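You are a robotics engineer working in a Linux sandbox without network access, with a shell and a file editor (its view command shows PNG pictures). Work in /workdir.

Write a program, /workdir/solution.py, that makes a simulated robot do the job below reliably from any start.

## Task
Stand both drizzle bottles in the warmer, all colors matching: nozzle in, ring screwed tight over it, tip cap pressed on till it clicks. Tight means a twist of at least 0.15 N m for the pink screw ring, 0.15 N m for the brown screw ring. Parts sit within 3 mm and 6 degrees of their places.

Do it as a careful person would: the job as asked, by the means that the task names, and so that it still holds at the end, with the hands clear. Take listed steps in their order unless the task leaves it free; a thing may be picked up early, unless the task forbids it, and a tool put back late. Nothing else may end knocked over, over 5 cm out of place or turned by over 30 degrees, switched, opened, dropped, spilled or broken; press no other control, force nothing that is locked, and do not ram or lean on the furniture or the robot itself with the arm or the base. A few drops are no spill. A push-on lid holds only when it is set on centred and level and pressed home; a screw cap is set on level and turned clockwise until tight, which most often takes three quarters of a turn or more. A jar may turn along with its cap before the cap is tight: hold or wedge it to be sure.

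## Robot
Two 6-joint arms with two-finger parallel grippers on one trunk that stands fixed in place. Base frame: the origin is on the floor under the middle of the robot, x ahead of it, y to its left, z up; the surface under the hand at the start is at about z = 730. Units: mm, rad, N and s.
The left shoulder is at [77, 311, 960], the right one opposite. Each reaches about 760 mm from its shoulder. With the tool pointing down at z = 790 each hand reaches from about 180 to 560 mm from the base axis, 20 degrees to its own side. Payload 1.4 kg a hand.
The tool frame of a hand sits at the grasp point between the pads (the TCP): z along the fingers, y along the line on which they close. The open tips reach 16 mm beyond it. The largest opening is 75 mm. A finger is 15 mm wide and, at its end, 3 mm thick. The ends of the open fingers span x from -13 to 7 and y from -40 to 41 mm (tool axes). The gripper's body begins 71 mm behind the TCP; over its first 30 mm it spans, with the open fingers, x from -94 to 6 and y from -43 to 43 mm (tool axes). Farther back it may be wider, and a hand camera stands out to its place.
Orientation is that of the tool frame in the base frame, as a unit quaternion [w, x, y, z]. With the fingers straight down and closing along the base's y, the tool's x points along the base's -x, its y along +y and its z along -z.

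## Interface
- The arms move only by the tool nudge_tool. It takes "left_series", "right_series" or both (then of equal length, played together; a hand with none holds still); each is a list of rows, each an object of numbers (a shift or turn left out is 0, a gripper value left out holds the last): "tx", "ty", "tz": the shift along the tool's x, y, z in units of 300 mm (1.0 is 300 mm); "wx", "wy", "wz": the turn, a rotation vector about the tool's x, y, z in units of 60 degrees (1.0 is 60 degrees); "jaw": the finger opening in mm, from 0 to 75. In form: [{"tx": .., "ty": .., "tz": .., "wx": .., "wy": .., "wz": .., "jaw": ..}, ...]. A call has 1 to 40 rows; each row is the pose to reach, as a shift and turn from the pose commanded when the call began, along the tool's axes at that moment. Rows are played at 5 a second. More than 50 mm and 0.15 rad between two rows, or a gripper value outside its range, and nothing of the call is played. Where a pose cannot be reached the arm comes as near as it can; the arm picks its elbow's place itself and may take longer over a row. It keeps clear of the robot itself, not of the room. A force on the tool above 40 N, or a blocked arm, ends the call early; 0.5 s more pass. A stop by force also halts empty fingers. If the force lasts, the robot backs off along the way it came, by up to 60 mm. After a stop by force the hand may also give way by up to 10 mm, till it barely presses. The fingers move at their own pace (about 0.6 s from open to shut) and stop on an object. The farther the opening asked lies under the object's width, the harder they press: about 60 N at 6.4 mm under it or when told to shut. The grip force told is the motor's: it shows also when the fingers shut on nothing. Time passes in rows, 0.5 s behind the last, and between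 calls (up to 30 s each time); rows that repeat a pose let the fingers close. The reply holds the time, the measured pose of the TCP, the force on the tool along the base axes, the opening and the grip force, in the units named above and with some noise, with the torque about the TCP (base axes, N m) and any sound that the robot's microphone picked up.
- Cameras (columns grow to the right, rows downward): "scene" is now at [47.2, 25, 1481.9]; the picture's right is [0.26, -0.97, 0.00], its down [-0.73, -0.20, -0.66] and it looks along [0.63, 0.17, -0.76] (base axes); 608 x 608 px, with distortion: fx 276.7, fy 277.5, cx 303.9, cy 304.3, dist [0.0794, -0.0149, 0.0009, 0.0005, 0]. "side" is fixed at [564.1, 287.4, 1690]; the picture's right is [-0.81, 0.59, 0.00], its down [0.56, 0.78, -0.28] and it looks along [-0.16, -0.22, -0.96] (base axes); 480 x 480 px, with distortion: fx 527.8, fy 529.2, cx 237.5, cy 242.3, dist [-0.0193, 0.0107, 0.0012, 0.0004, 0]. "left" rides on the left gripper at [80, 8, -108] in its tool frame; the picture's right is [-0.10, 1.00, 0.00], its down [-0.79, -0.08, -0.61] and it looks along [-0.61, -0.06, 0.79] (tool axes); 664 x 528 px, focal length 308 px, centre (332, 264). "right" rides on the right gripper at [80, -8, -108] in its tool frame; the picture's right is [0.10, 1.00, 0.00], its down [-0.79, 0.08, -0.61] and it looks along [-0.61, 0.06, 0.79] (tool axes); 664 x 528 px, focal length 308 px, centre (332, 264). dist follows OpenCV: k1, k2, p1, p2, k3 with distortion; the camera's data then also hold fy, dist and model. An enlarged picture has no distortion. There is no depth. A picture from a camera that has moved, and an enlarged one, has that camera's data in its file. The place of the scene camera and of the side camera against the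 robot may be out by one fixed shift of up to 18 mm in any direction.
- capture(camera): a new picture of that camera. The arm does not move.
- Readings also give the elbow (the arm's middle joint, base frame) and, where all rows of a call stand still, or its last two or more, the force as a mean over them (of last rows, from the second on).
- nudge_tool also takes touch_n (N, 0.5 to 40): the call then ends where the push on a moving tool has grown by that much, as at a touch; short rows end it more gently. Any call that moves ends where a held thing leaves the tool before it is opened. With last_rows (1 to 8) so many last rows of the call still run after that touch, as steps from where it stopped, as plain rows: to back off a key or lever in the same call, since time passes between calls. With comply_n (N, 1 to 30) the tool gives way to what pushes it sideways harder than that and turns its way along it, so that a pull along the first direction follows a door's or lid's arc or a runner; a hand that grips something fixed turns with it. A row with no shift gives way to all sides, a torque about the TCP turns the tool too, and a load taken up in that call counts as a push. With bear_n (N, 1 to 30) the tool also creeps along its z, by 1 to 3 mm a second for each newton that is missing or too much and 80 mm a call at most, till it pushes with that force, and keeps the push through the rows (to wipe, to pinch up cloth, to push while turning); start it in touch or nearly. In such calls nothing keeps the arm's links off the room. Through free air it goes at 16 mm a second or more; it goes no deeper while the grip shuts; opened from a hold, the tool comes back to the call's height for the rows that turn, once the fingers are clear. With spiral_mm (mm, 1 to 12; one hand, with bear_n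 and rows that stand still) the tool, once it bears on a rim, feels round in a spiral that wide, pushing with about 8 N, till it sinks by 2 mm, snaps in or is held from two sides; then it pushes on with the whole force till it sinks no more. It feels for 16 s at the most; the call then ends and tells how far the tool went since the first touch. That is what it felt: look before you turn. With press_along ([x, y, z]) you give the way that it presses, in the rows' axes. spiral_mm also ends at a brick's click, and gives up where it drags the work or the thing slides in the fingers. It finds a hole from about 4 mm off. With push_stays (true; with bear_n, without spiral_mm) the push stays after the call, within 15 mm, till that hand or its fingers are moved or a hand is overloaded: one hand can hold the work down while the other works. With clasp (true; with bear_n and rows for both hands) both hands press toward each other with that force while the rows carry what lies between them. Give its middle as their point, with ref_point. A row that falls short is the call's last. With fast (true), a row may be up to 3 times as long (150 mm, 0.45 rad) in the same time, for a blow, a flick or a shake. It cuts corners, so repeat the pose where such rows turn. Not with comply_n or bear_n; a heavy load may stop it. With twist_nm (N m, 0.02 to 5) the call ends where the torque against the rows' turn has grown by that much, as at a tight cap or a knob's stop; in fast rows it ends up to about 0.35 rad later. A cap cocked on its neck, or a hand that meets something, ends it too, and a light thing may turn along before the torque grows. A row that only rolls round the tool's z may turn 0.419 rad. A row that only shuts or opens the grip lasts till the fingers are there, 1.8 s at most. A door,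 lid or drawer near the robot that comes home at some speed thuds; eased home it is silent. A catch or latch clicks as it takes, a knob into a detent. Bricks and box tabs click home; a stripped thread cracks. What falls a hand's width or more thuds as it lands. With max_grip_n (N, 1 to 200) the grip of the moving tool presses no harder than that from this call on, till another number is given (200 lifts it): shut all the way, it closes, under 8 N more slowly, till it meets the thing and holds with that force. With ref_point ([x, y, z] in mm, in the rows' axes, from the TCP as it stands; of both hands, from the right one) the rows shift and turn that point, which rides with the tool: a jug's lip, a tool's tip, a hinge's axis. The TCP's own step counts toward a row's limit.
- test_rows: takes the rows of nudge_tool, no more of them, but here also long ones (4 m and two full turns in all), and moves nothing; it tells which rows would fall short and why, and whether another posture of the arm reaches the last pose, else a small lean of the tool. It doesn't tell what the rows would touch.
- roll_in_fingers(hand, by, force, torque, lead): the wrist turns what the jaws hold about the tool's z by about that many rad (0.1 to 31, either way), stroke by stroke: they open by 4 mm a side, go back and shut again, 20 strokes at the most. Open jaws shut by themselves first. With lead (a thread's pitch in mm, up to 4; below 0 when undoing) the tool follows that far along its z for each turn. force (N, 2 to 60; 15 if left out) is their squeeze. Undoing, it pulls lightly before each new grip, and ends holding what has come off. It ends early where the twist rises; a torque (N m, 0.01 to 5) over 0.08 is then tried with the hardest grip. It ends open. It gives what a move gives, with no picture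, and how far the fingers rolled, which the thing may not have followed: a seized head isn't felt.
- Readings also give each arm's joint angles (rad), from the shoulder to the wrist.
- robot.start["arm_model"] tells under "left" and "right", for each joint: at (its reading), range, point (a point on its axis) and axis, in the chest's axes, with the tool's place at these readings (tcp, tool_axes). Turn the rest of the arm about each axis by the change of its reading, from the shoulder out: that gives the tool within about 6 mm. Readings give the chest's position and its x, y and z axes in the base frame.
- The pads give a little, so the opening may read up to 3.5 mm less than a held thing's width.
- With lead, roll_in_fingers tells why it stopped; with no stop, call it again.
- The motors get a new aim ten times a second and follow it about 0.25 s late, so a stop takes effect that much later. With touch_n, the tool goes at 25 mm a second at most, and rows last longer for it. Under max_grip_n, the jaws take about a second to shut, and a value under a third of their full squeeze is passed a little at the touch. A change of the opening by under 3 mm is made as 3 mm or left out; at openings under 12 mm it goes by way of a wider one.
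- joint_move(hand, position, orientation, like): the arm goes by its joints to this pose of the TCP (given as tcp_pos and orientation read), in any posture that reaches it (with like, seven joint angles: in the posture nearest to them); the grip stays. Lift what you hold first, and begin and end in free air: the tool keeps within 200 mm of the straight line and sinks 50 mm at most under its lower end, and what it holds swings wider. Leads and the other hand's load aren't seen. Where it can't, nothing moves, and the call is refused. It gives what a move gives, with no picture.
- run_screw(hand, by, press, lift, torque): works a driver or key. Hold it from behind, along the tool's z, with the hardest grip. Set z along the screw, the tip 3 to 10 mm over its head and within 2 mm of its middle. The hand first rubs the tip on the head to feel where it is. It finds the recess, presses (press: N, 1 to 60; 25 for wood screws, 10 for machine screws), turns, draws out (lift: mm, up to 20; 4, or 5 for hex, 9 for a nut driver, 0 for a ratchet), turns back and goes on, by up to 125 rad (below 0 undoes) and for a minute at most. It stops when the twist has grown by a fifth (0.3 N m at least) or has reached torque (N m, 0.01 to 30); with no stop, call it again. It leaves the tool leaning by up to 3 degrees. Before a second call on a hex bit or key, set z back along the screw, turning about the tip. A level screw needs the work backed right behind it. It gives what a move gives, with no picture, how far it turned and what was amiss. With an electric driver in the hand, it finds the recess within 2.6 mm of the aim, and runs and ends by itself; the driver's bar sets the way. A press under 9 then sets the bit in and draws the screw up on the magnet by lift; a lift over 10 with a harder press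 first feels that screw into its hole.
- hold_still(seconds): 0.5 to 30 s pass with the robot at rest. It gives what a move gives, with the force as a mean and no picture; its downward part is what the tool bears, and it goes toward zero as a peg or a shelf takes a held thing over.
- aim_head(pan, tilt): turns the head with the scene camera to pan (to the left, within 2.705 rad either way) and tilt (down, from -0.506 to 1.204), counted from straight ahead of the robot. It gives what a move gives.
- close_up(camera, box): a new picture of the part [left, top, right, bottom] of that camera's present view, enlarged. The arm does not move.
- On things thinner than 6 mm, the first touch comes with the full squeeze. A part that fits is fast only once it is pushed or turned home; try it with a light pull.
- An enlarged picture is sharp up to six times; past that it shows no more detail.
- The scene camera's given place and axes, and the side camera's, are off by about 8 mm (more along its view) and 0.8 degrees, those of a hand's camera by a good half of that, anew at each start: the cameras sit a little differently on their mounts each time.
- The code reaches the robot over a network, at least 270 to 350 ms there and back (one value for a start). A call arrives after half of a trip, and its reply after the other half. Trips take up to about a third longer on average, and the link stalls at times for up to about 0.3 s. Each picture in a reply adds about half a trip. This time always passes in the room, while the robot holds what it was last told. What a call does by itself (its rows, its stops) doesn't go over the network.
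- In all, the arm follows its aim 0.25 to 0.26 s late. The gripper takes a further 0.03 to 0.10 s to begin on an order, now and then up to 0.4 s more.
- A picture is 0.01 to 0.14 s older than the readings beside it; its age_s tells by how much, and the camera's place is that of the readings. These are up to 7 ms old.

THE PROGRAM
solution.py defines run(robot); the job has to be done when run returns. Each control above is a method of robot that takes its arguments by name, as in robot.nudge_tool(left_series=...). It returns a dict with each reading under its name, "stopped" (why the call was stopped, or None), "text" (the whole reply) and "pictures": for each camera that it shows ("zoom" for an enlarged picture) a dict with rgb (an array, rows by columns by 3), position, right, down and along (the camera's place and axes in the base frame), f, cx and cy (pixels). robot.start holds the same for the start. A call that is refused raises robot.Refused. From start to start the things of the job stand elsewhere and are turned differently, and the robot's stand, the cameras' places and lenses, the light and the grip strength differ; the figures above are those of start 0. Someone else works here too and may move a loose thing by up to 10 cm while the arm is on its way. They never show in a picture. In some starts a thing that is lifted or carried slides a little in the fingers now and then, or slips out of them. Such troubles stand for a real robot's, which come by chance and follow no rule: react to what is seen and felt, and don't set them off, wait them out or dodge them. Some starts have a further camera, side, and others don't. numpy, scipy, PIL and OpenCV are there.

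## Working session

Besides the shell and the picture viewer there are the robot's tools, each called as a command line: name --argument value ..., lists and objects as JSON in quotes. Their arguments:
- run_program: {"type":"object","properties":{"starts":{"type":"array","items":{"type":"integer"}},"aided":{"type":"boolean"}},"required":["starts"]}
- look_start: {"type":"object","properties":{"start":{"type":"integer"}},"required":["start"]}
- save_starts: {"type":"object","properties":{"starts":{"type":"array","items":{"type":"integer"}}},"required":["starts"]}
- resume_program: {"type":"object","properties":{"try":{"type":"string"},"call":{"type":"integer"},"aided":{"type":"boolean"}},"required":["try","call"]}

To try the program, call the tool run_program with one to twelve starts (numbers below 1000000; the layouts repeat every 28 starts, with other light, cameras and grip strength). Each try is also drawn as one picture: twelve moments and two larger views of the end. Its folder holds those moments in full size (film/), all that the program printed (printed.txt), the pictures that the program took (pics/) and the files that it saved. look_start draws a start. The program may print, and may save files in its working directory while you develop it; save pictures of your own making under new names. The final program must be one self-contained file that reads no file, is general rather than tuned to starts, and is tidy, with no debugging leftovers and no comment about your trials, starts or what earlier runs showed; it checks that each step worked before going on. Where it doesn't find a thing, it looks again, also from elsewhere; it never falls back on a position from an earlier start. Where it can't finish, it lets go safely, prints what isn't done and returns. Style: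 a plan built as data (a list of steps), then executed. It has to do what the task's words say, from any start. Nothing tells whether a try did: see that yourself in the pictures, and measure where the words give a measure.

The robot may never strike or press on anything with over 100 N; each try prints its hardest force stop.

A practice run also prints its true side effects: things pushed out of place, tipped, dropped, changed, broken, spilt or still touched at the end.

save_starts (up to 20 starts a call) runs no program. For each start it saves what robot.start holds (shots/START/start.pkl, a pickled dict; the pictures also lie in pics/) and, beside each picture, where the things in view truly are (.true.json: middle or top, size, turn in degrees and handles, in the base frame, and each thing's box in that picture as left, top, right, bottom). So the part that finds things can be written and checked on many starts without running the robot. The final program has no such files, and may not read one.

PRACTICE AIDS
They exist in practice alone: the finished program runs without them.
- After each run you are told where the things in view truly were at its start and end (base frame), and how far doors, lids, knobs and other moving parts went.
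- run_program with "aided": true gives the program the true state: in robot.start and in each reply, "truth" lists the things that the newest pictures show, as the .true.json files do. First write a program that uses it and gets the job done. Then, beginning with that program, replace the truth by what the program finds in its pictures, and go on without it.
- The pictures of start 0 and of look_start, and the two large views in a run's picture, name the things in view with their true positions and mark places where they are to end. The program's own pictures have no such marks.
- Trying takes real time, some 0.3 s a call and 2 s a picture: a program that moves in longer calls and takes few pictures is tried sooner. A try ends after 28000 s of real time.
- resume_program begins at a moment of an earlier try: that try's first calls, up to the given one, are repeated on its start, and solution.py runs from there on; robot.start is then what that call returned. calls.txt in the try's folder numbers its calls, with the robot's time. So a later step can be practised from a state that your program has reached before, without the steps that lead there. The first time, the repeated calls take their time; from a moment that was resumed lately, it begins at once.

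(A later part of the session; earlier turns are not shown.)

```bash
cd /workdir && ls && wc -l src/*.py && cat src/5_job.py
```

```text
dev
keep
pics
runs
shots
solution.py
src
start0
   90 src/1_geometry.py
  201 src/2_shapes.py
  281 src/3_vision.py
  367 src/4_arm.py
  730 src/5_job.py
 1669 total
# ---------------------------------------------------------------------------- the job

# How each kind of part is taken: its width and the height of the finger tips on it, the opening
# for going over it, the grip force, and in how many turns about its axis it can be taken.
Hold = namedtuple("Hold", "width height jaw force turns")
HOLDS = {"bottle": Hold(48.0, 58.0, 68, 35, 4), "nozzle": Hold(18.0, 13.6, 36, 25, 36),
         "ring": Hold(39.0, 2.2, 54, 45, 36), "cap": Hold(19.0, 5.0, 36, 35, 36)}

# A fallen part is taken where it is widest: that width, and that spot's height on its axis.
FALLEN_HOLDS = {"bottle": Hold(48.0, 56.0, 68, 35, 1), "nozzle": Hold(30.0, 8.4, 48, 20, 1),
                "ring": Hold(39.0, 8.0, 56, 30, 1), "cap": Hold(19.0, 10.8, 38, 25, 1)}

# How each kind goes on: the kind under it and the rise from that one's foot to its own. Then, as
# heights over that seat: from where it is aimed, where it is lined up, and where it comes to rest
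# before it is made fast.
Seat = namedtuple("Seat", "base rise hover entry rest")
SEATS = {"bottle": Seat("warmer", Warmer.floor, 64, 44, 0.0), "nozzle": Seat("bottle", 100.9, 36, 13, 0.0),
         "ring": Seat("nozzle", -3.35, 62, 20, 8.5), "cap": Seat("ring", 29.9, 42, 22, 1.5)}

# Where a held part may hang, outward and sideways from over its seat, while the camera looks past it.
VANTAGES = {"bottle": [(45, 0), (20, 55), (20, -55), (25, 0), (0, 0)], "small": [(0, 0), (15, 20), (15, -20)]}

TILTS = np.arange(10, 46, 5) * DEG
TILES = [(x, y) for x in (500, 340, 650) for y in (150, -130, 420, 10, 285, -270)]
SPARE_PLACES = [(x, y) for x in (335, 280) for y in (-10, 60, -80, 130, -150, 200, 270)]
END_FOR_END = frame(turn(Z * np.pi))
TRUNK_X = 190       # a hand that is low over the table stays this far ahead of the robot's middle
TWIST = 0.28        # N m, with room to spare over the 0.15 that counts as tight


def grip_for(kind, tilt):
    """Where an upright thing sits in the tool frame when it is taken with this tilt."""
    return inv(pinch_pose(Z * (HOLDS[kind].height + 5 * np.sin(tilt)), 0, tilt))


def hold_for(part):
    return (HOLDS if part.upright else FALLEN_HOLDS)[part.kind]


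class Job:
    def __init__(self, robot):
        self.link = Link(robot)
        self.arms = self.left, self.right = Arm(self.link, "left"), Arm(self.link, "right")
        self.warmer = Thing("warmer", "cream")
        self.parts = {(kind, colour): Thing(kind, colour) for kind in HOLDS for colour in COLOURS}
        self.things = [self.warmer, *self.parts.values()]
        self.colours = None     # in the order in which their pockets are filled

    def others(self, *but):
        return [thing for thing in self.things if thing.pose is not None and thing not in but]

    def base(self, part):
        return self.parts.get((SEATS[part.kind].base, part.colour), self.warmer)

    def seat(self, part):
        """Where the part belongs, going by what is under it."""
        base, end = self.base(part), 1 if part.colour == "pink" else -1
        across = end * Warmer.pocket_x if base is self.warmer else 0
        return levelled(base.pose, Z * 8) @ frame(position=(across, 0, SEATS[part.kind].rise))

    def note(self, thing, pose):
        """Take a new pose for a thing. What is seated in the warmer goes along with that."""
        before, thing.pose = thing.pose, pose
        if thing is self.warmer and before is not None:
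            if pose[:3, 0] @ before[:3, 0] < 0:
                thing.pose = pose @ END_FOR_END
            self.reseat()

    def reseat(self):
        for part in self.parts.values():
            if part.seated:
                part.pose = self.seat(part)

    def far_pocket_first(self):
        seats = {colour: self.seat(self.parts["bottle", colour])[:3, 3] for colour in COLOURS}
        return sorted(COLOURS, key=lambda colour: -norm(seats[colour] - self.left.base))

    # ---- finding things

    def views_from_above(self):
        """Views that cover the table: first from the head, then from the hands."""
        for arm in self.arms:
            self.park(arm)
        self.link.call("aim_head", pan=0.2, tilt=1.0)
        whole = View(self.link.call("capture", camera="scene")["pictures"]["scene"])
        table = whole.pixels(np.mgrid[300:700:20, -200:300:20, TABLE_Z:TABLE_Z + 1].reshape(3, -1).T)
        tint = np.median(whole.tint[tuple(np.clip(table, 0, whole.size - 1)[:, ::-1].astype(int).T)], axis=0)
        for x, y in TILES:
            yield View(self.link.enlarged("scene", whole, np.array([(x, y, TABLE_Z)]), 165), None, tint), DEG
        for x, y in TILES[:12]:
            arm, point = self.left if y > 50 else self.right, np.array([x, y, TABLE_Z])
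            self.view_from(arm, point)
            yield arm.look_past_hand(point[None], 150), arm.level_doubt
            self.park(arm)

    def survey(self, wanted):
        """Search the table until these things are found."""
        missing = list(wanted)
        for view, doubt in self.views_from_above():
            for thing in missing[:]:
                pose = spot(view, thing, doubt)
                if pose is not None:
                    self.note(thing, pose)
                    missing.remove(thing)
            if not missing:
                return
        for thing in missing:
            thing.astray = True
        raise Setback("not found: " + ", ".join(map(str, missing)))

    def locate(self, arm, thing):
        """Find and measure a thing on the table, and those around it, with a hand camera."""
        for askew in (0.0, 0.6, -0.6):
            if thing.pose is None or askew < 0:
                self.survey([thing])
            self.view_from(arm, thing.middle, askew)
            view = arm.look_past_hand(thing.middle[None], 150)
            pose = spot(view, thing, arm.level_doubt)
            if pose is not None:
                self.note(thing, pose)
            elif thing is not self.warmer:
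                thing.astray = thing.astray or askew > 0
                continue
            if self.sight(arm, thing, either_way=thing.astray and thing.kind in ("ring", "cap")):
                thing.astray = lean(thing.pose) > 8 * DEG
                view.place(arm.tool @ arm.mount)
                self.note_neighbours(view, thing, arm.level_doubt)
                return
        raise Setback(f"the {thing} is not seen from the {arm.side} hand")

    def note_neighbours(self, view, thing, doubt):
        for other in self.others(thing, self.warmer, self.left.held, self.right.held):
            if not other.seated and norm(other.middle - thing.middle) < 220:
                pose = spot(view, other, doubt)
                if pose is not None and norm((pose - thing.pose)[:3, 3]) < 130:
                    other.pose = pose

    def sight(self, arm, thing, points=None, either_way=False):
        """Measure a thing near its known place, maybe end for end; return the view, or None if it is not there."""
        view, doubt = arm.look_past_hand(thing.points if points is None else points, 8), arm.level_doubt
        guesses = [thing.pose, turned(thing.pose, thing.pose[:3, 0] * np.pi, thing.middle)][:2 if either_way else 1]
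        stands = thing.upright and thing.on_table and not thing.astray
        spreads = np.array([2 + 100 * doubt, doubt + (0 if stands else DEG), doubt + DEG])
        for wider, needed in ((1, 0.52), (2.5, 0.65)):
            fit = max((fit_thing(view, thing, guess, *wider * spreads, self.others(thing, arm.held))
                       for guess in guesses), key=lambda fit: fit.quality + 0.04 * fit.pose[2, 2])
            if fit.quality > needed and fit.count >= 40:
                level = stands and lean(fit.pose) < 3 * doubt + DEG
                thing.pose = levelled(arm.learn(thing, fit), thing.shape.middle) if level else fit.pose
                return view
        return None

    def sight_held(self, arm):
        """Measure how the held thing sits in the fingers, where it may have slid."""
        thing, fits = arm.held, []
        thing.pose = arm.tool @ arm.grip
        view = arm.look(thing.points, 12)
        view.hide(both_fingers(FINGER_HULL, arm.jaw) + [PALM], arm.tool, 3)
        for shift, tilt in ((2, 2.5), (5, 8), (9, 15), (9, 30)):
            fits.append(fit_thing(view, thing, thing.pose, shift, tilt * DEG, tilt * DEG / 2, self.others(thing)))
            if fits[-1].quality > 0.65:
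                break
        fit = max(fits, key=lambda fit: fit.quality)
        if fit.quality > 0.5:
            arm.grip, thing.pose = inv(arm.tool) @ fit.pose, fit.pose

    def find_warmer(self):
        """Measure the warmer and read which pocket takes which colour."""
        arm, warmer = self.left, self.warmer
        self.empty_hands()
        self.locate(arm, warmer)
        square = wrapped(heading(warmer.pose[:3, 1]) - arm.outward(warmer.middle), np.pi)
        nearest = np.copysign(np.clip(abs(square), 0.5, 1.1), square)
        for askew in (nearest, -nearest, square / 2):
            self.view_from(arm, warmer.middle, askew)
            view = self.sight(arm, warmer)
            order = label_order(view, warmer) if view else 0
            if order:
                warmer.pose = warmer.pose if order > 0 else warmer.pose @ END_FOR_END
                self.reseat()
                warmer.done, self.colours = True, self.colours or self.far_pocket_first()
                return
        raise Setback("the labels on the warmer cannot be read")

    # ---- choosing poses and paths

    def clearance(self, arm, poses, jaw, *but):
        """The least gap between the hand at these poses, with what it holds, and everything else."""
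        hand = [*both_fingers(FINGER_POINTS, jaw), BODY_POINTS]
        if arm.held and arm.held not in but:
            hand.append(apply(arm.grip, np.vstack(arm.held.shape.pieces)[::3]))
        points = np.vstack([apply(pose, np.vstack(hand)) for pose in poses])
        gaps = [min(apply(pose, BODY_POINTS)[:, 2].min() for pose in poses) - TABLE_Z - 12]
        for thing in self.others(arm.held, *but):
            local, shape = apply(inv(thing.pose), points), thing.shape
            local = local[(norm(local[:, :2], axis=1) < shape.radius + 40) & (local[:, 2] < shape.height + 40)]
            gaps += [shape.gap(local).min()] if len(local) else []
        return min(gaps)

    def stack(self, part):
        """The part and the others of its colour that are seated."""
        return [part] + [other for other in self.parts.values() if other.seated and other.colour == part.colour]

    def ease(self, arm, tool, part, lift):
        """How comfortably the hand handles a part at a pose and comes down to it; below zero if it cannot."""
        margin = min(arm.margin(tool), arm.margin(moved(tool, Z * lift)))
        if margin < 0.05 or apply(tool, BODY_POINTS)[:, 0].min() < TRUNK_X:
            return -1.0
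        near = [other for other in self.stack(part) if other is part or norm(other.middle - tool[:3, 3]) < 75]
        gap = self.clearance(arm, [tool], hold_for(part).jaw, *near)
        if gap < 3:
            return -1.0
        askew = abs(wrapped(heading(-tool[:3, 0]) - arm.outward(tool[:3, 3])))
        return 3 + min(margin, 0.2) * 5 + min(gap, 18) / 10 - 0.5 * askew - 0.7 * abs(lean(tool) - 160 * DEG)

    def best_tool(self, arm, part, pose, grip, lift=25):
        """The ease and the tool pose that is easiest for having the part at this pose in this grip."""
        turns = HOLDS[part.kind].turns
        tools = [pose @ frame(turn(Z * 2 * np.pi * k / turns)) @ inv(grip) for k in range(turns)]
        return max(((self.ease(arm, tool, part, lift), tool) for tool in tools), key=lambda option: option[0])

    def best_grip(self, arm, part, goal, lift):
        """The ease and the tool pose for taking the part in the grip that gets it to a goal most easily."""
        grips = [grip_for(part.kind, tilt) for tilt in TILTS]
        takes = [self.best_tool(arm, part, part.pose, grip) for grip in grips]
        return max(((min(ease, self.best_tool(arm, part, goal, grip, lift)[0]), tool)
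                    for grip, (ease, tool) in zip(grips, takes)), key=lambda option: option[0])

    def landing(self, arm, part, grip, place):
        """The least lean (degrees) and the pose at which a part in this grip can be put down there.

        It may be let go a little short of a lean at which it rests. Unless that is upright, the hand
        stands across the arm, where it can tilt far both ways for the next hold.
        """
        level_tilt = np.arctan2(-grip[0, 2], -grip[2, 2])
        for rest in part.shape.leans:
            for tip in (rest, rest + 8, rest + 15, rest - 8) if rest else (0, 8, 15, 20):
                tilt, options = level_tilt - np.copysign(tip * DEG, level_tilt), []
                for askew in (80, -80) if rest else range(-80, 81, 20):
                    pose = pinch_pose(place, arm.outward(place) + askew * DEG, tilt) @ grip
                    pose = on_level(part.shape, pose if tip else levelled(pose, 0 * Z), place)
                    options.append((self.ease(arm, pose @ inv(grip), part, 45), pose))
                ease, pose = max(options, key=lambda option: option[0])
                if ease > 0:
                    return rest + abs(tip - rest), pose
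        return np.inf, None

    def righting_grip(self, arm, part):
        """The ease and the tool pose for taking a fallen part so that it can be put down most upright."""
        axis, place = part.pose[:3, 2], (self.spare_places(part) or [part.middle])[0]
        point, options = apply(part.pose, Z * hold_for(part).height), [(np.inf, -1.0, None)]
        yaws = heading(axis) + np.array([0, np.pi]) if abs(axis[2]) < 0.9 else np.arange(0, 360, 20) * DEG
        depth = 12 if part.kind == "bottle" else 4.5
        for tilt in np.array([-42, -38, -34, -28, -15, 0, 15, 28, 34, 38, 42]) * DEG:
            tools = [pinch_pose(point, yaw, tilt) @ frame(position=Z * depth) for yaw in yaws]
            rated = [(self.ease(arm, tool, part, 25), tool) for tool in tools]
            for ease, tool in sorted(rated, key=lambda option: -option[0])[:2]:
                if ease > 0:
                    options.append((self.landing(arm, part, inv(tool) @ part.pose, place)[0], ease, tool))
        return min(options, key=lambda option: (option[0], -option[1]))[1:]

    @staticmethod
    def raised(arm, pose, height):
        """The pose with the finger tips lifted to a height, leaning outward as far as that needs."""
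        tips = apply(pose, PINCH)
        pose, tips = moved(pose, Z * max(height - tips[2], 0)), np.r_[tips[:2], max(height, tips[2])]
        across = np.cross(turn(Z * arm.outward(tips))[:, 0], Z)
        leaning = (turned(pose, across * extra * DEG, tips) for extra in range(0, 40, 2))
< truncated lines 284-403 >
...ravel(arm, moved(pose @ inv(arm.grip), Z * 45))
            disc = circle(norm((part.points - part.middle)[:, :2], axis=1).max() + 18, 0, 24)[:, :3] + place
            if arm.look_past_hand(disc, 5).share("table", [disc]) < 0.93:
                continue
            self.sight_held(arm)
            arm.move(self.aligned(arm, pose, 14))
            if self.lower(arm, pose, 14, -22) > 12:
                self.withdraw(arm)
                continue
            self.release(arm)
            part.astray = lean(pose) > 3 * DEG
            self.withdraw(arm)
            return
        raise Setback(f"there is no free place for the {part}")

    def empty_hands(self):
        for arm in self.arms:
            if arm.held:
                self.set_down(arm)

    def put_aside(self, arm, part):
        """Move a standing part to a spare place. False if the hand cannot get at it."""
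        self.locate(arm, part)
        place = frame(position=(self.spare_places(part) or [part.pose[:3, 3]])[0])
        ease, tool = self.best_grip(arm, part, place, 45) if part.upright else (-1, None)
        if ease > 0:
            self.pick(arm, part, ease, tool)
            self.set_down(arm)
        return ease > 0

    def make_room(self, arm, part, room):
        """Put aside the nearest loose part that leaves this one less room than that. True if one was moved."""
        gaps = {other: other.gap(part.points) for other in self.others(part, self.warmer) if not other.seated}
        return any(gaps[other] < room and self.put_aside(arm, other) for other in sorted(gaps, key=gaps.get))

    def stand_up(self, part):
        """Find a part that has got away and, hold by hold, stand it upright."""
        for _ in range(8):
            distances = [norm((part.middle - arm.base)[:2]) for arm in self.arms]
            arm, other = self.arms if distances[0] < max(490, distances[1]) else self.arms[::-1]
            try:
                self.locate(arm, part)
            except Setback:
                arm = other
                self.locate(arm, part)
            if part.upright:
                if arm is other:
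                    self.put_aside(arm, part)
                return
            ease, tool = self.righting_grip(arm, part)
            if not self.make_room(arm, part, 18 if ease > 0 else 60):
                self.pick(arm, part, ease, tool)
                self.set_down(arm)
        raise Setback(f"the {part} does not come to stand")

    def landed_on_seat(self, part):
        """Look whether a part that got away over its seat sits there."""
        seat, last = self.seat(part), part.pose
        if norm((seat - last)[:2, 3]) > 45:
            return False
        self.view_from(self.left, seat[:3, 3])
        self.sight(self.left, self.base(part))
        for height in (SEATS[part.kind].rest, SEATS[part.kind].entry - 6):
            part.pose = moved(self.seat(part), Z * height)
            if self.sight(self.left, part):
                part.astray, part.seated = False, self.fits_seat(part, SEATS[part.kind].rest + 3.5)
                return part.seated
        part.pose = last
        return False

    def fetch(self, part):
        """Get the part into the left hand; the right one passes on what lies too far off."""
        hover = SEATS[part.kind].hover
        if self.left.held is part and not part.astray:
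            return
        self.empty_hands()
        if part.pose is None:
            self.survey([part])
        if part.astray:
            self.stand_up(part)
        if self.best_grip(self.left, part, self.seat(part), hover)[0] < 4.6 and part.pose[1, 3] < 150 and part.on_table:
            self.put_aside(self.right, part)
        if part.on_table:
            self.locate(self.left, part)
        if not part.upright:
            raise Setback(f"the {part} has fallen over")
        ease, tool = self.best_grip(self.left, part, self.seat(part), hover)
        if ease < 0 and (self.make_room(self.left, part, 40) or self.put_aside(self.left, part)):
            raise Setback(f"the {part} was hard to get at")
        self.pick(self.left, part, ease, tool)
        part.astray = False

    def aim_at_seat(self, arm, part):
        """Hold the part over its seat and measure both."""
        base, hover = self.base(part), SEATS[part.kind].hover
        ease, tool = self.best_tool(arm, part, self.seat(part), arm.grip, hover)
        if ease < 0:
            self.set_down(arm)
            raise Setback(f"the {part} cannot be brought to its place in this grip")
        pocket = apply(self.seat(part), oblong(42, 36, Warmer.height - Warmer.floor))
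        for outward, sideways in VANTAGES["bottle" if part.kind == "bottle" else "small"]:
            pose = moved(tool, turn(Z * heading(-tool[:3, 0])) @ (outward, sideways, hover))
            if arm.margin(pose) < 0.04 or (outward or sideways) and self.clearance(arm, [pose], arm.jaw) < 19:
                continue
            self.travel(arm, pose)
            if self.sight(arm, base, pocket if base is self.warmer else None):
                if outward or sideways:
                    arm.move(self.aligned(arm, self.seat(part), hover), pace=10)
                return self.sight_held(arm)
        self.warmer.done = False
        raise Setback(f"the {base} is not where it was")

    def put_on(self, part):
        """Fetch a part and bring it down on its seat, unless it is there. It stays in the fingers."""
        arm, (_, _, hover, entry, rest) = self.left, SEATS[part.kind]
        if not self.warmer.done:
            self.find_warmer()
        if part.seated or part.astray and not (arm.held or self.right.held) and self.landed_on_seat(part):
            return
        self.fetch(part)
        self.aim_at_seat(arm, part)
        for tries in range(8):
            seat = moved(self.seat(part), min(tries // 2, 1.2) * turn(Z * 2.4 * tries)[:, 0])
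            for height in ((hover - 10, entry) if tries % 4 == 0 else (entry,)):
                arm.move(self.aligned(arm, seat, height), pace=5)
                arm.settle(self.aligned(arm, seat, height), arm.grip[:3, 3], 1.1 if height == entry else 2.5)
            if self.lower(arm, seat, entry, rest - 5) > rest + 3.5:
                self.sight_held(arm)
            if part.pose[2, 3] - seat[2, 3] <= rest + 3.5:
                part.seated = True
                return
            arm.move(moved(arm.tool, Z * 4), pace=4)
            if tries % 4 == 3:
                arm.move(self.aligned(arm, seat, hover), pace=6)
                self.aim_at_seat(arm, part)
        raise Setback(f"the {part} does not go onto its seat")

    def fits_seat(self, part, height):
        """Whether the part was last seen centred and level, and at most so high over its seat."""
        off = apply(inv(self.seat(part)), part.pose[:3, 3])
        return norm(off[:2]) < 4.5 and -5 < off[2] < height and lean(part.pose) < 6 * DEG

    def check_seat(self, part):
        """Let go of a part, and see that it sits on its seat."""
        arm, base = self.left, self.base(part)
        if arm.held:
            self.release(arm)
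        self.withdraw(arm)
        for askew in (None, 0.5, -0.5):
            if askew:
                self.view_from(arm, part.middle, askew)
            part.pose = guess = self.seat(part)
            seen = self.sight(arm, part)
            if seen:
                base.pose = moved(base.pose, (part.pose - guess)[:3, 3] * (base is not self.warmer))
                if self.sight(arm, base) and self.fits_seat(part, 3.2):
                    part.done = True
                    return
        if not seen:
            part.lose()
            raise Setback(f"the {part} is not seen on its seat")
        part.seated = part.kind in ("ring", "cap") and self.fits_seat(part, 14)
        raise Setback(f"the {part} is not home on its seat")

    # ---- screwing

    def sweep(self, arm, ring, tool):
        """Tool poses that turn clockwise round the ring from this one on, as far as there is room."""
        poses, axis = [], ring.pose[:3, 3]
        for angle in np.arange(0, 171, 3) * DEG:
            pose = turned(tool, -Z * angle, axis)
            askew = wrapped(heading(-pose[:3, 0]) - arm.outward(axis))
            if askew < -88 * DEG or arm.margin(pose) < 0.08 or self.clearance(arm, [pose], 54, *self.stack(ring)) < 7:
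                break
            poses.append(pose)
        return poses

    def longest_stroke(self, arm, ring):
        """The tool's pose, relative to the ring's foot, from which it can turn the ring farthest."""
        foot = ring.pose[:3, 3]
        tools = [frame(turn(Z * (arm.outward(foot) + askew * DEG)), foot) @ inv(grip_for("ring", tilt * DEG))
                 for tilt in (25, 18, 32, 40) for askew in (84, 66, 48, 30, 10)]
        return moved(max(tools, key=lambda tool: len(self.sweep(arm, ring, tool))), -foot)

    def regrip(self, arm, part, from_foot):
        """Take hold of a seated part again, with the tool at this pose from its foot."""
        goal = moved(from_foot, part.pose[:3, 3])
        if norm(step_between(arm.tool, goal, PINCH)[:3]) > 15:
            self.travel(arm, moved(goal, Z * 60), jaw=HOLDS[part.kind].jaw)
            if self.sight(arm, part):
                goal = moved(from_foot, part.pose[:3, 3])
            arm.move(goal, pace=6, touch_n=10)
        else:
            if not arm.anchored:
                arm.anchor()
            arm.move(goal, pace=25)
        if not self.sight(arm, part):
            raise Setback(f"the {part} is not seen between the fingers")
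        part.pose = levelled(part.pose, part.shape.middle)
        arm.settle(moved(from_foot, part.pose[:3, 3]), within=1.8)
        self.grasp(arm, part, part.pose)

    def bears_twist(self, arm, ring, drag):
        """Turn on a little at a time until the ring holds against the full twist."""
        start, axis = arm.tool, ring.pose[:3, 3]
        for angle in range(3, 18, 2):
            arm.follow([turned(start, -Z * angle * DEG, axis)], force=-2 * Z, rest=4)
            if arm.twist - drag > TWIST:
                self.link.call("hold_still", seconds=0.5)
                if arm.twist - drag > TWIST - 0.05:
                    return True
        return False

    def tighten(self, ring):
        """Turn the ring stroke by stroke until it is tight."""
        arm, drags = self.left, []
        on_ring = self.longest_stroke(arm, ring)
        for _ in range(20):
            if not arm.held:
                self.regrip(arm, ring, on_ring)
            seen, poses = ring.pose, self.sweep(arm, ring, arm.tool)[1:]
            if poses and arm.follow(poses, force=-2 * Z, twist_nm=0.15):
                if self.bears_twist(arm, ring, np.median(drags or [0.05])):
                    return
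            elif poses:
                drags.append(arm.twist)
            self.release(arm)
            ring.pose = moved(seen, -Z)
        raise Setback(f"the {ring} does not get tight")

    # ---- the steps

    def get_ready(self):
        for arm in self.arms:
            arm.find_mount(5)
            self.park(arm)
            arm.set_jaw(36)
            arm.find_mount(1.5)

    def look_round(self):
        self.survey([thing for thing in self.things if thing.pose is None])

    def insert(self, part):
        self.put_on(part)
        self.check_seat(part)

    def screw_on(self, ring):
        self.put_on(ring)
        self.tighten(ring)
        self.check_seat(ring)

    def press_on(self, cap):
        arm = self.left
        self.link.sounds = ""
        self.put_on(cap)
        if not arm.held:
            self.regrip(arm, cap, moved(self.best_grip(arm, cap, cap.pose, 25)[1], -cap.pose[:3, 3]))
        start = arm.tool
        for force in (8, 12, 16, 20, 25, 30, 35):
            if "snap" in self.link.sounds or "click" in self.link.sounds:
                arm.follow([start], force=-3 * Z)
                return self.check_seat(cap)
            arm.follow([start], force=-force * Z, rest=3)
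        cap.seated = False
        arm.follow([start])
        raise Setback(f"the {cap} does not click")

    def clear_hands(self):
        self.empty_hands()
        for arm in self.arms:
            self.park(arm)

    def back_off(self):
        """After a setback: let go of what is seated, and rise clear."""
        for arm in self.arms:
            if arm.held and arm.held.seated:
                self.release(arm)
            elif not arm.held and arm.jaw < 30:
                arm.set_jaw(54)
            if arm.tips[2] < 930:
                self.withdraw(arm)


# ---------------------------------------------------------------------------- the plan

Step = namedtuple("Step", "words action kind pocket", defaults=(None, None))
FAR, NEAR = 0, 1
PLAN = [
    Step("get the arms ready", Job.get_ready),
    Step("find the warmer and all parts", Job.look_round),
    Step("read the labels on the warmer", Job.find_warmer),
    Step("stand the {} in its pocket", Job.insert, "bottle", FAR),
    Step("stand the {} in its pocket", Job.insert, "bottle", NEAR),
    Step("put the {} in its bottle", Job.insert, "nozzle", FAR),
    Step("put the {} in its bottle", Job.insert, "nozzle", NEAR),
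    Step("screw the {} tight", Job.screw_on, "ring", FAR),
    Step("screw the {} tight", Job.screw_on, "ring", NEAR),
    Step("press the {} on", Job.press_on, "cap", FAR),
    Step("press the {} on", Job.press_on, "cap", NEAR),
    Step("take the hands clear", Job.clear_hands),
]
ROUNDS, ATTEMPTS = 2, 5


def subject(job, step):
    """The part that a step is about, once the labels have told which it is."""
    return job.parts[step.kind, job.colours[step.pocket]] if step.kind and job.colours else None


def worded(job, step):
    return step.words.format(subject(job, step) or step.kind)


def attempt(words, action, *arguments):
    """Run an action. Whatever goes wrong in it is told, and must not keep the robot from letting go."""
    try:
        action(*arguments)
    except Exception as setback:
        print(f"{type(setback).__name__} ({words}): {setback}")
        return False
    return True


def carry_out(job, step):
    """Do one step, trying again after setbacks. True if it got done."""
    part = subject(job, step)
    if step.kind and not (part and (part.kind == "bottle" or job.base(part).done)):
        return False
    for _ in range(ATTEMPTS):
        if attempt(worded(job, step), step.action, job, *([part] if part else [])):
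            return True
        attempt("back off", job.back_off)
    return False


def run(robot):
    """Go through the plan, and once more through what is left; each round ends with the hands clear."""
    job, undone = Job(robot), PLAN
    for _ in range(ROUNDS):
        undone = [step for step in PLAN if (step in undone or step is PLAN[-1]) and not carry_out(job, step)]
        if not undone:
            break
    print("Not done: " + "; ".join(worded(job, step) for step in undone) if undone else "All done.")
```

```bash
cd /workdir && sed -n 280,410p src/5_job.py
```

```text
            up, over = self.raised(arm, start, height), self.raised(arm, goal, height)
            if up is None or over is None:
                continue
            first, last = arm.inverse(up), arm.inverse(over)
            shares = (1 - np.cos(np.linspace(0, np.pi, 2 + len(straight(up, over, 26))))) / 2
            across = [arm.forward(first + (last - first) * share) for share in shares]
            if self.clearance(arm, across, max(arm.jaw, jaw or 0)) > 18:
                path = straight(start, up, 20)[1:-1] + across + straight(over, goal, 15)[1:]
                arm.follow(path, rest=3, jaw=jaw)
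                return
        raise Setback(f"the {arm.side} arm finds no free way")

    def park(self, arm):
        point = arm.base * (1, 1, 0) + (190, 40 + 60 * arm.sign, 965)
        if norm(arm.tips - point) > 25:
            self.travel(arm, pinch_pose(point, arm.outward(point), 0))

    def view_from(self, arm, point, askew=0.0):
        """Bring the hand camera where it has that point and its surroundings in free view."""
        self.park(self.right if arm is self.left else self.left)
        yaw = arm.outward(point) + askew
        pose = pinch_pose(np.r_[point[:2], TABLE_Z] - 95 * turn(Z * yaw)[:, 0], yaw, 10 * DEG)
        options = (self.raised(arm, pose, TABLE_Z + height) for height in range(175, 300, 15))
        free = (option for option in options if option is not None and self.clearance(arm, [option], 75) > 30)
        self.travel(arm, next(free, None), jaw=None if arm.held else 75)

    # ---- handling

    def pick(self, arm, part, ease, tool):
        if ease < 0:
            raise Setback(f"the {arm.side} hand cannot get at the {part}")
        on_part, heights = inv(part.pose) @ tool, part.points[:, 2]
        self.travel(arm, self.raised(arm, tool, max(heights.max(), heights.min() + 45) + 28), jaw=hold_for(part).jaw)
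        for height in (25, 4):
            self.follow_part(arm, part, on_part, height)
        self.follow_part(arm, part, on_part, 0)
        arm.settle(part.pose @ on_part)
        self.grasp(arm, part, part.pose)
        part.seated = False
        arm.move(moved(arm.tool, Z * 20), pace=5)
        self.sight_held(arm)

    def follow_part(self, arm, part, on_part, height):
        """Look at the part again and bring the open hand to this height over its grip."""
        before = part.pose
        if not self.sight(arm, part):
            raise Setback(f"the {part} is not where it was")
        if norm(step_between(before, part.pose, part.shape.middle)[:2]) > 6 + 0.4 * height:
            raise Setback(f"the {part} has shifted")
        if height:
            arm.move(moved(part.pose @ on_part, Z * height), pace=6, touch_n=10)

    def grasp(self, arm, part, pose):
        hold = hold_for(part)
        arm.set_jaw(0, hold.force)
        if arm.jaw > hold.width + 1:
            self.link.call("hold_still", seconds=0.7)
        width = arm.jaw
        if abs(width - hold.width) > 4.5:
            arm.set_jaw(hold.jaw)
            raise Setback(f"the fingers missed the {part} and shut to {width:.0f} mm")
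        for each in self.arms:
            each.forget(part)
        arm.held, arm.grip = part, inv(arm.tool) @ pose

    def release(self, arm):
        arm.relax()
        arm.held = None
        arm.set_jaw(round(arm.jaw) + 18)

    def withdraw(self, arm):
        """Rise straight up until the hand, and what it holds, is over all that is near."""
        tops = [thing.points[:, 2].max() for thing in self.others(arm.held) if norm((thing.middle - arm.tips)[:2]) < 60]
        for height, pace in ((arm.tips[2] + 20, 6), (max(tops + [TABLE_Z + 45]) + arm.hang + 22, 10)):
            pose = self.raised(arm, arm.tool, height)
            if pose is not None and height > arm.tips[2]:
                arm.move(pose, pace)

    def aligned(self, arm, seat, height):
        """The tool pose nearest to the present one that has the held thing this high over a seat."""
        yaw = heading(levelled(inv(seat) @ arm.tool @ arm.grip, 0 * Z)[:3, 0])
        if arm.held.kind == "bottle":
            yaw -= wrapped(yaw, np.pi / 2)
        return moved(seat @ frame(turn(Z * yaw)) @ inv(arm.grip), Z * height)

    def lower(self, arm, seat, start, end):
        """Take the held thing down by steps until it bears on something; return its height over the seat."""
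        for height in np.linspace(start, end, int((start - end) / 7) + 2)[1:]:
            arm.move(self.aligned(arm, seat, height), pace=4)
            reached = arm.held.pose[2, 3] - seat[2, 3]
            if reached - height > 5:
                break
        return reached

    def spare_places(self, part):
        """The places on the table, in reach of both arms, that nothing known is near."""
        places = [np.array([x, y, TABLE_Z]) for x, y in SPARE_PLACES]
        return [place for place in places
                if all(thing.gap(place[None]) > part.shape.radius + 38 for thing in self.others(part))]

    def set_down(self, arm):
        """Put the held thing down on a bare part of the table, as upright as its grip allows."""
        part = arm.held
        for place in self.spare_places(part):
            pose = self.landing(arm, part, arm.grip, place)[1]
            if pose is None:
                continue
            self.park(self.right if arm is self.left else self.left)
            self.travel(arm, moved(pose @ inv(arm.grip), Z * 45))
            disc = circle(norm((part.points - part.middle)[:, :2], axis=1).max() + 18, 0, 24)[:, :3] + place
            if arm.look_past_hand(disc, 5).share("table", [disc]) < 0.93:
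                continue
            self.sight_held(arm)
            arm.move(self.aligned(arm, pose, 14))
            if self.lower(arm, pose, 14, -22) > 12:
                self.withdraw(arm)
                continue
            self.release(arm)
            part.astray = lean(pose) > 3 * DEG
            self.withdraw(arm)
            return
        raise Setback(f"there is no free place for the {part}")

    def empty_hands(self):
        for arm in self.arms:
            if arm.held:
                self.set_down(arm)

    def put_aside(self, arm, part):
        """Move a standing part to a spare place. False if the hand cannot get at it."""
        self.locate(arm, part)
```

```bash
cd /workdir && cat src/4_arm.py
```

```text
# ---------------------------------------------------------------------------- arms

LOWEST = np.array([-2.583, -1.536, 0.45, -1.536, 0.035, -2.059])
HIGHEST = np.array([3.019, 2.059, 3.054, 1.536, 3.107, 2.059])
STIFFNESS = np.array([80, 80, 80, 10, 10, 10]) * 1000.0     # N mm per rad
LEAD = np.array([[-4, -16, -10, -8, -8, -6], [3, 11, 8, 4, 8, 6]]) / 1000     # friction, going down and up
UPPER_ARM, FOREARM, WRIST, HAND = 264.0, np.array([245.0, 0, 60]), 74.0, np.array([166.3, 0, -44])
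TOOL_AXES = turn(Y * np.pi / 2)
PINCH = np.array([-0.5, 0, 16])     # the middle between the finger tips, in the tool frame

# One finger's corners, y counted outward from its pad: three on the near side, three on the far.
FINGER = np.array([[5.08, 2.8, 15.15], [5.35, 7.57, -12.48], [5.44, 27.52, -60.27],
                   [3.95, 0.45, 15.95], [-7.43, -0.53, 11.82], [-51.22, 2.24, -36.83]])
FINGER_EDGES = np.vstack([line(FINGER[0], FINGER[1], 10, 0.12), line(FINGER[1], FINGER[2], 26, 0.1)[:22],
                          line(FINGER[3], FINGER[4], 5, 0.2), line(FINGER[4], FINGER[5], 26, 0.1),
                          line(FINGER[3], FINGER[0], 3, 0.25)])
FINGER_HULL = np.vstack([FINGER, [[5, 0, -62], [-51, 28, -62]]])
FINGER_POINTS = np.vstack([FINGER_EDGES[::3, :3], FINGER, line(FINGER[3], FINGER_HULL[6], 8)[:, :3]])
PALM = np.vstack([oblong(50, 70, -62, -44), oblong(50, 70, -95, -44)])
BODY_POINTS = np.vstack([loop(oblong(50, 45, -66, -44), 6)[:, :3], line((10, 0, -80), (70, 0, -110), 5)[:, :3],
                         line((100, -26, -92), (100, 26, -92), 4)[:, :3],
                         line((115, -26, -112), (115, 26, -112), 4)[:, :3]])


def both_fingers(rows, jaw):
    """Points or edge samples of one finger, set out for both at this opening."""
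    rows = rows + np.eye(rows.shape[1])[1] * jaw / 2
    return [rows, rows * np.resize([1, -1, 1], rows.shape[1])]


def pinch_pose(point, yaw, tilt):
    """The tool with its finger tips round a point, pointing down and by the tilt toward the yaw."""
    rotation = turn(Z * yaw) @ turn(-Y * tilt) @ np.diag([-1.0, 1, -1])
    return frame(rotation, point - rotation @ PINCH)


class Link:
    """The robot with its newest readings."""

    def __init__(self, robot):
        self.robot, self.readings = robot, robot.start
        self.sounds = ""

    def call(self, control, **arguments):
        try:
            reply = getattr(self.robot, control)(**arguments)
        except self.robot.Refused as refusal:
            raise Setback(f"{control} was refused: {refusal}") from None
        self.sounds += str(reply.get("heard") or "")
        if "left_tcp_pos" in reply:
            self.readings = reply
        return reply

    def enlarged(self, camera, view, points, margin):
        """A new enlarged picture of where the points lie in that camera's whole view."""
        pixels = np.clip(view.pixels(points), 0, view.size)
        middle = (pixels.min(0) + pixels.max(0)) / 2
        extent = np.ptp(pixels, axis=0) + 2 * margin * view.scale(np.mean(points, 0))
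        half = view.size * np.clip((extent / view.size).max(), 1 / 6, 1) / 2
        middle = np.clip(middle, half, view.size - half)
        box = [int(round(v)) for v in np.r_[middle - half, middle + half]]
        return self.call("close_up", camera=camera, box=box)["pictures"]["zoom"]


class Arm:
    """One arm with its hand camera.

    The joints are soft, stick, and read a little off. The arm learns those offsets from level
    things that it sees, and aims each joint ahead of its goal by what its friction holds back.
    """

    def __init__(self, link, side):
        self.link, self.side, self.sign = link, side, 1 if side == "left" else -1
        self.base = np.array([60.0, 300 * self.sign, 0]) + np.round(link.readings["chest position"])
        self.offsets, self.doubt = np.zeros(6), np.diag(np.full(6, 0.03 ** 2))
        self.sightings = []
        self.lead = LEAD
        self.held, self.grip = None, None
        self.aim, self.anchored = self.joints, False
        along, right = unit(np.array([-0.6092, -0.0597 * self.sign, 0.7908])), X * -0.0975 * self.sign + Y * 0.9952
        down = unit(np.cross(along, right))
        self.mount = frame(np.c_[np.cross(down, along), down, along], (79.8, 7.9 * self.sign, -107.5))
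        self.lens = View(link.readings["pictures"][side])
        self.table_tint = np.median(self.lens.tint[20:200, 200:460], axis=(0, 1))

    # ---- kinematics

    def chain(self, joints):
        """The tool's pose, and each joint's axis and a point on it."""
        rotation, position, axes, points = np.eye(3), self.base, [], []
        for axis, angle, link in zip((-self.sign * Z, Y, Y, Y, self.sign * Z, -self.sign * X),
                                     joints - np.array([0, 0, 1, 0, 1, 0]) * np.pi / 2,
                                     (20 * X, UPPER_ARM * Z, FOREARM, WRIST * X, 0 * X, HAND)):
            axes.append(rotation @ axis)
            points.append(position)
            rotation = rotation @ turn(axis * angle)
            position = position + rotation @ link
        return frame(rotation @ TOOL_AXES, position), np.array(axes), np.array(points)

    def forward(self, joints):
        return self.chain(joints)[0]

    def jacobian(self, joints, point):
        _, axes, points = self.chain(joints)
        return np.c_[np.cross(axes, point - points), axes].T

    def inverse(self, pose):
        """The joint angles for a pose, or None beyond the arm's length."""
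        hand = pose[:3, :3] @ TOOL_AXES.T
        wrist = pose[:3, 3] - hand @ HAND - self.base
        swing = heading(wrist)
        hand = turn(-Z * swing) @ hand
        pitch, yaw = np.arctan2(-hand[2, 0], hand[0, 0]), np.arcsin(np.clip(hand[1, 0], -1, 1))
        roll = np.arctan2(*((turn(Y * pitch) @ turn(Z * yaw)).T @ hand)[[2, 1], 1])
        out, up = norm(wrist[:2]) - 20 - WRIST * np.cos(pitch), wrist[2] + WRIST * np.sin(pitch)
        forearm = norm(FOREARM)
        bend = (out ** 2 + up ** 2 - UPPER_ARM ** 2 - forearm ** 2) / (2 * UPPER_ARM * forearm)
        if abs(bend) > 1:
            return None
        bend = np.arccos(bend)
        shoulder = np.arctan2(out, up) - np.arctan2(forearm * np.sin(bend), UPPER_ARM + forearm * np.cos(bend))
        elbow = bend + np.arctan2(FOREARM[2], FOREARM[0])
        return np.array([-self.sign * swing, shoulder, elbow, pitch - shoulder - elbow + np.pi / 2,
                         np.pi / 2 + self.sign * yaw, -self.sign * roll])

    def margin(self, pose):
        """How far the joints stay from their limits at a pose; below zero if it is out of reach."""
        joints = self.inverse(pose)
        if joints is None:
            return -1.0
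        return min((joints - self.offsets - LOWEST).min(), (HIGHEST - joints + self.offsets).min())

    def outward(self, point):
        return heading(point - self.base)

    # ---- readings

    def reading(self, name):
        return np.array(self.link.readings[f"{self.side}_{name}"], float)

    @property
    def joints(self):
        """The joint readings, sharpened by the finer reading of the tool's position."""
        joints = self.reading("joint angles")[[0, 1, 3, 4, 5, 6]]
        position = self.forward(joints)[:3, 3]
        return joints + np.linalg.pinv(self.jacobian(joints, position)[:3]) @ (self.reading("tcp_pos") - position)

    @property
    def tool(self):
        return self.forward(self.joints + self.offsets)

    @property
    def jaw(self):
        return float(self.reading("opening"))

    @property
    def tips(self):
        return apply(self.tool, PINCH)

    @property
    def hang(self):
        """How far the held thing reaches below the finger tips."""
        return self.tips[2] - self.held.points[:, 2].min() if self.held else 0.0

    @property
    def twist(self):
        """The torque with which the tool turns clockwise, seen from above."""
        return self.reading("moment")[2]

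    # ---- camera

    def look(self, points, margin):
        """An enlarged view of the points."""
        self.lens.place(self.tool @ self.mount)
        return View(self.link.enlarged(self.side, self.lens, points, margin), self.lens.pose, self.table_tint)

    def look_past_hand(self, points, margin):
        """The same with the hand, and what it holds, hidden."""
        view = self.look(points, margin)
        view.hide(both_fingers(FINGER_HULL, self.jaw) + [PALM], self.tool)
        if self.held:
            view.hide(self.held.shape.pieces, self.tool @ self.grip)
        return view

    def find_mount(self, spread):
        """Learn how the camera sits on the hand from the outline of the fingers."""
        edges, tool = np.vstack(both_fingers(FINGER_EDGES, self.jaw)), self.tool
        view = self.look(apply(tool, edges[:, :3]), 6)
        fit = fit_edges(view, lambda pose: edges, tool, self.mount[:3, 3], [spread] * 3 + [0.3 * DEG] * 3)
        if fit.quality < 0.6:
            raise Setback(f"the {self.side} camera does not show its fingers clearly")
        self.mount = inv(fit.pose) @ view.pose

    def learn(self, thing, fit):
        """Improve the joint offsets by one more sight of a thing that stands level; return its pose."""
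        middle = thing.shape.middle
        noise = np.diag(np.square([0.8, 0.8, 0.8, 0.3 * DEG, 0.3 * DEG, 0.3 * DEG]))
        weight = inv(4 * inv(fit.weight + 1e-4 * np.eye(6)) + noise)
        if isinstance(thing.shape, Lathe):
            weight[5], weight[:, 5] = 0, 0
        on_tool, alike = inv(self.tool) @ fit.pose, np.eye(4)
        earlier = next((group for known, _, group in self.sightings[::-1] if known is thing), None)
        if earlier:
            before = self.forward(earlier[-1][0] + self.offsets) @ earlier[-1][1]
            point, yaw = apply(before, middle), heading((inv(fit.pose) @ before)[:3, 0])
            change = (self.jacobian(self.joints, point) - self.jacobian(earlier[-1][0], point))[:3]
            if norm(apply(fit.pose, middle) - point) > 2.5 + 3 * np.sqrt(np.trace(change @ self.doubt @ change.T)):
                earlier = None
            alike = frame(turn(Z * (yaw - wrapped(yaw, np.pi / 2))))
        if not earlier:
            earlier = []
            self.sightings.append((thing, thing.foot_z, earlier))
        earlier.append((self.joints, on_tool @ alike, weight))
        for _ in range(2):
            self.solve_offsets()
        return self.tool @ on_tool

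    def solve_offsets(self):
        """One least-squares step on the offsets; where each sighted thing stood is left free."""
        total, pull = np.eye(6) / 0.03 ** 2, -self.offsets / 0.03 ** 2
        free = np.eye(6)[:, [0, 1, 2, 5]]
        for thing, foot_z, group in self.sightings:
            middle = thing.shape.middle
            level = levelled(self.forward(group[0][0] + self.offsets) @ group[0][1], middle)
            normal, gradient = 1e-9 * np.eye(10), np.zeros(10)
            normal[8, 8], gradient[8] = 1 / 3 ** 2, (foot_z - level[2, 3]) / 3 ** 2
            for joints, on_tool, weight in group:
                pose = self.forward(joints + self.offsets) @ on_tool
                slopes = np.c_[self.jacobian(joints + self.offsets, apply(pose, middle)), -free]
                error = step_between(pose, level, middle)
                if isinstance(thing.shape, Lathe):
                    error[3:] = turn_onto(pose[:3, 2], Z)
                trust = weight / (1 + error[3:5] @ weight[3:5, 3:5] @ error[3:5] / 9 * (len(self.sightings) > 2))
                normal += slopes.T @ trust @ slopes
                gradient += slopes.T @ trust @ error
            coupling = normal[:6, 6:] @ inv(normal[6:, 6:])
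            total += normal[:6, :6] - coupling @ normal[6:, :6]
            pull += gradient[:6] - coupling @ gradient[6:]
        self.doubt = inv(total)
        self.offsets = self.offsets + self.doubt @ pull

    def forget(self, thing):
        """Keep earlier sights of a thing apart from later ones, as it is about to be moved."""
        self.sightings = [(Thing(known.kind, known.colour) if known is thing else known, *rest)
                          for known, *rest in self.sightings]

    @property
    def level_doubt(self):
        slopes = self.jacobian(self.joints, self.tool[:3, 3])[3:5]
        return np.sqrt(np.trace(slopes @ self.doubt @ slopes.T)) + 0.6 * DEG

    # ---- motion

    def anchor(self):
        """In free air: make the commanded pose known again by commanding one outright."""
        self.aim = self.joints + self.lead.mean(0) + self.bend(self.joints, None)
        pose = self.forward(self.aim)
        self.link.call("joint_move", hand=self.side, position=pose[:3, 3].tolist(),
                       orientation=np.roll(Rotation.from_matrix(pose[:3, :3]).as_quat(), 1).tolist())
        self.anchored = True

    def play(self, aims, jaw=None, **options):
        """Command joint aims, one a row. True if a twist, asked for in the options, ended them."""
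        for first in range(0, len(aims), 40):
            start, rows = self.forward(self.aim), []
            poses = [self.forward(aim) for aim in aims[first:first + 40]]
            for pose in poses:
                step = inv(start) @ pose
                values = np.r_[step[:3, 3] / 300, turn_vector(step[:3, :3]) / (60 * DEG)]
                rows.append(dict(zip(("tx", "ty", "tz", "wx", "wy", "wz"), values.tolist())))
                if jaw is not None:
                    rows[-1]["jaw"] = float(jaw)
            reply = self.link.call("nudge_tool", **{f"{self.side}_series": rows}, **options)
            fell_short = any("out of reach" in name for name in reply)
            stopped = "stopped short of a pose" if fell_short else reply["stopped"]
            if stopped:
                at_tool = fell_short or "now the measured" in stopped
                self.aim = self.joints if at_tool else self.aim_after_stop([self.aim, *aims[first:first + 40]])
                self.anchored = False
                break
            self.aim = aims[first + len(poses) - 1]
        twisted = bool(stopped) and "twist_nm" in options and "torque" in stopped
        if self.held:
            if stopped and not twisted:
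                self.link.call("hold_still", seconds=1.5)
            self.held.pose = self.tool @ self.grip
            if self.jaw < 4:
                thing, self.held = self.held, None
                if not thing.seated:
                    thing.lose()
                raise Setback(f"the {thing} has slipped out of the fingers")
        if stopped and not twisted:
            raise Setback(f"the {self.side} arm was {stopped}")
        return twisted

    def aim_after_stop(self, aims):
        """A stop leaves the command on its path, where that is nearest to the tool."""
        path = np.vstack([np.linspace(a, b, 8) for a, b in zip(aims, aims[1:])])
        here = self.forward(self.joints)
        return min(path, key=lambda aim: norm(step_between(here, self.forward(aim), 0 * Z) * np.repeat([1, 20], 3)))

    def follow(self, poses, force=None, rest=2, jaw=None, **options):
        """Move through close-set poses; with a force, press that hard at the finger tips as well."""
        joints, aims = self.joints, []
        lead = np.clip(self.aim - joints - self.bend(joints, None), *self.lead)
        for pose in poses:
            goal = self.inverse(pose)
            if goal is None:
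                raise Setback(f"a pose is out of the {self.side} arm's reach")
            goal = goal - self.offsets
            way = goal - joints
            lead = np.clip(lead + 10 * way * (abs(way) > 0.0012), *self.lead)
            aims.append(np.clip(goal + lead + self.bend(goal, force), LOWEST + 0.01, HIGHEST - 0.01))
            joints = goal
        twisted = self.play(self.spaced(aims) + aims[-1:] * rest, jaw, **options)
        if self.anchored and force is None and rest:
            miss = np.clip(joints - self.joints, -0.005, 0.005)
            driven = lead == self.lead
            gain = np.where(driven, 0.3, 0.1 * driven.any(0))
            self.lead = np.clip(self.lead + gain * miss, LEAD - 0.012, LEAD + 0.012)
        return twisted

    def bend(self, joints, force):
        """How far the joints give under the held thing's weight and a force at the finger tips."""
        tool, torque = self.forward(joints), np.zeros(6)
        if self.held:
            middle = apply(tool @ self.grip, Z * self.held.shape.height * 0.4)
            torque += self.jacobian(joints, middle)[2] * self.held.shape.weight
        if force is not None:
            torque += force @ self.jacobian(joints, apply(tool, PINCH))[:3]
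        return torque / STIFFNESS

    def spaced(self, aims):
        """The aims with more put between those that lie too far apart for one row."""
        rows = [self.aim]
        for aim in aims:
            step = step_between(self.forward(rows[-1]), self.forward(aim), 0 * Z)
            count = int(max(norm(step[:3]) / 40, norm(step[3:]) / 0.13)) + 1
            rows += list(np.linspace(rows[-1], aim, count + 1)[1:])
        return rows[1:]

    def move(self, goal, pace=8.0, **options):
        """Go straight to a pose, at so many millimetres a row."""
        self.follow(straight(self.tool, goal, pace)[1:], **options)

    def settle(self, goal, point=PINCH, within=1.3):
        """Correct the pose until a point on the tool is about where the goal has it; ask less with each try."""
        for tries in range(14):
            if norm(step_between(self.tool, goal, point)[:3] * (1, 1, 0.5)) < within + 0.15 * max(tries - 2, 0):
                break
            self.move(goal)

    def relax(self):
        """Stay put, and push no more in any direction."""
        self.play(self.spaced([self.joints + self.lead.mean(0)]))

    def set_jaw(self, jaw, force=200):
        self.play([self.aim] * 3, jaw, max_grip_n=force)


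def straight(start, end, pace):
    """Poses from start to end, both included, with the finger tips on a straight line."""
    step = step_between(start, end, PINCH)
    count = int(max(norm(step[:3]), 250 * norm(step[3:])) / pace) + 1
    return [stepped(start, step * share, apply(start, PINCH)) for share in np.linspace(0, 1, count + 1)]
```

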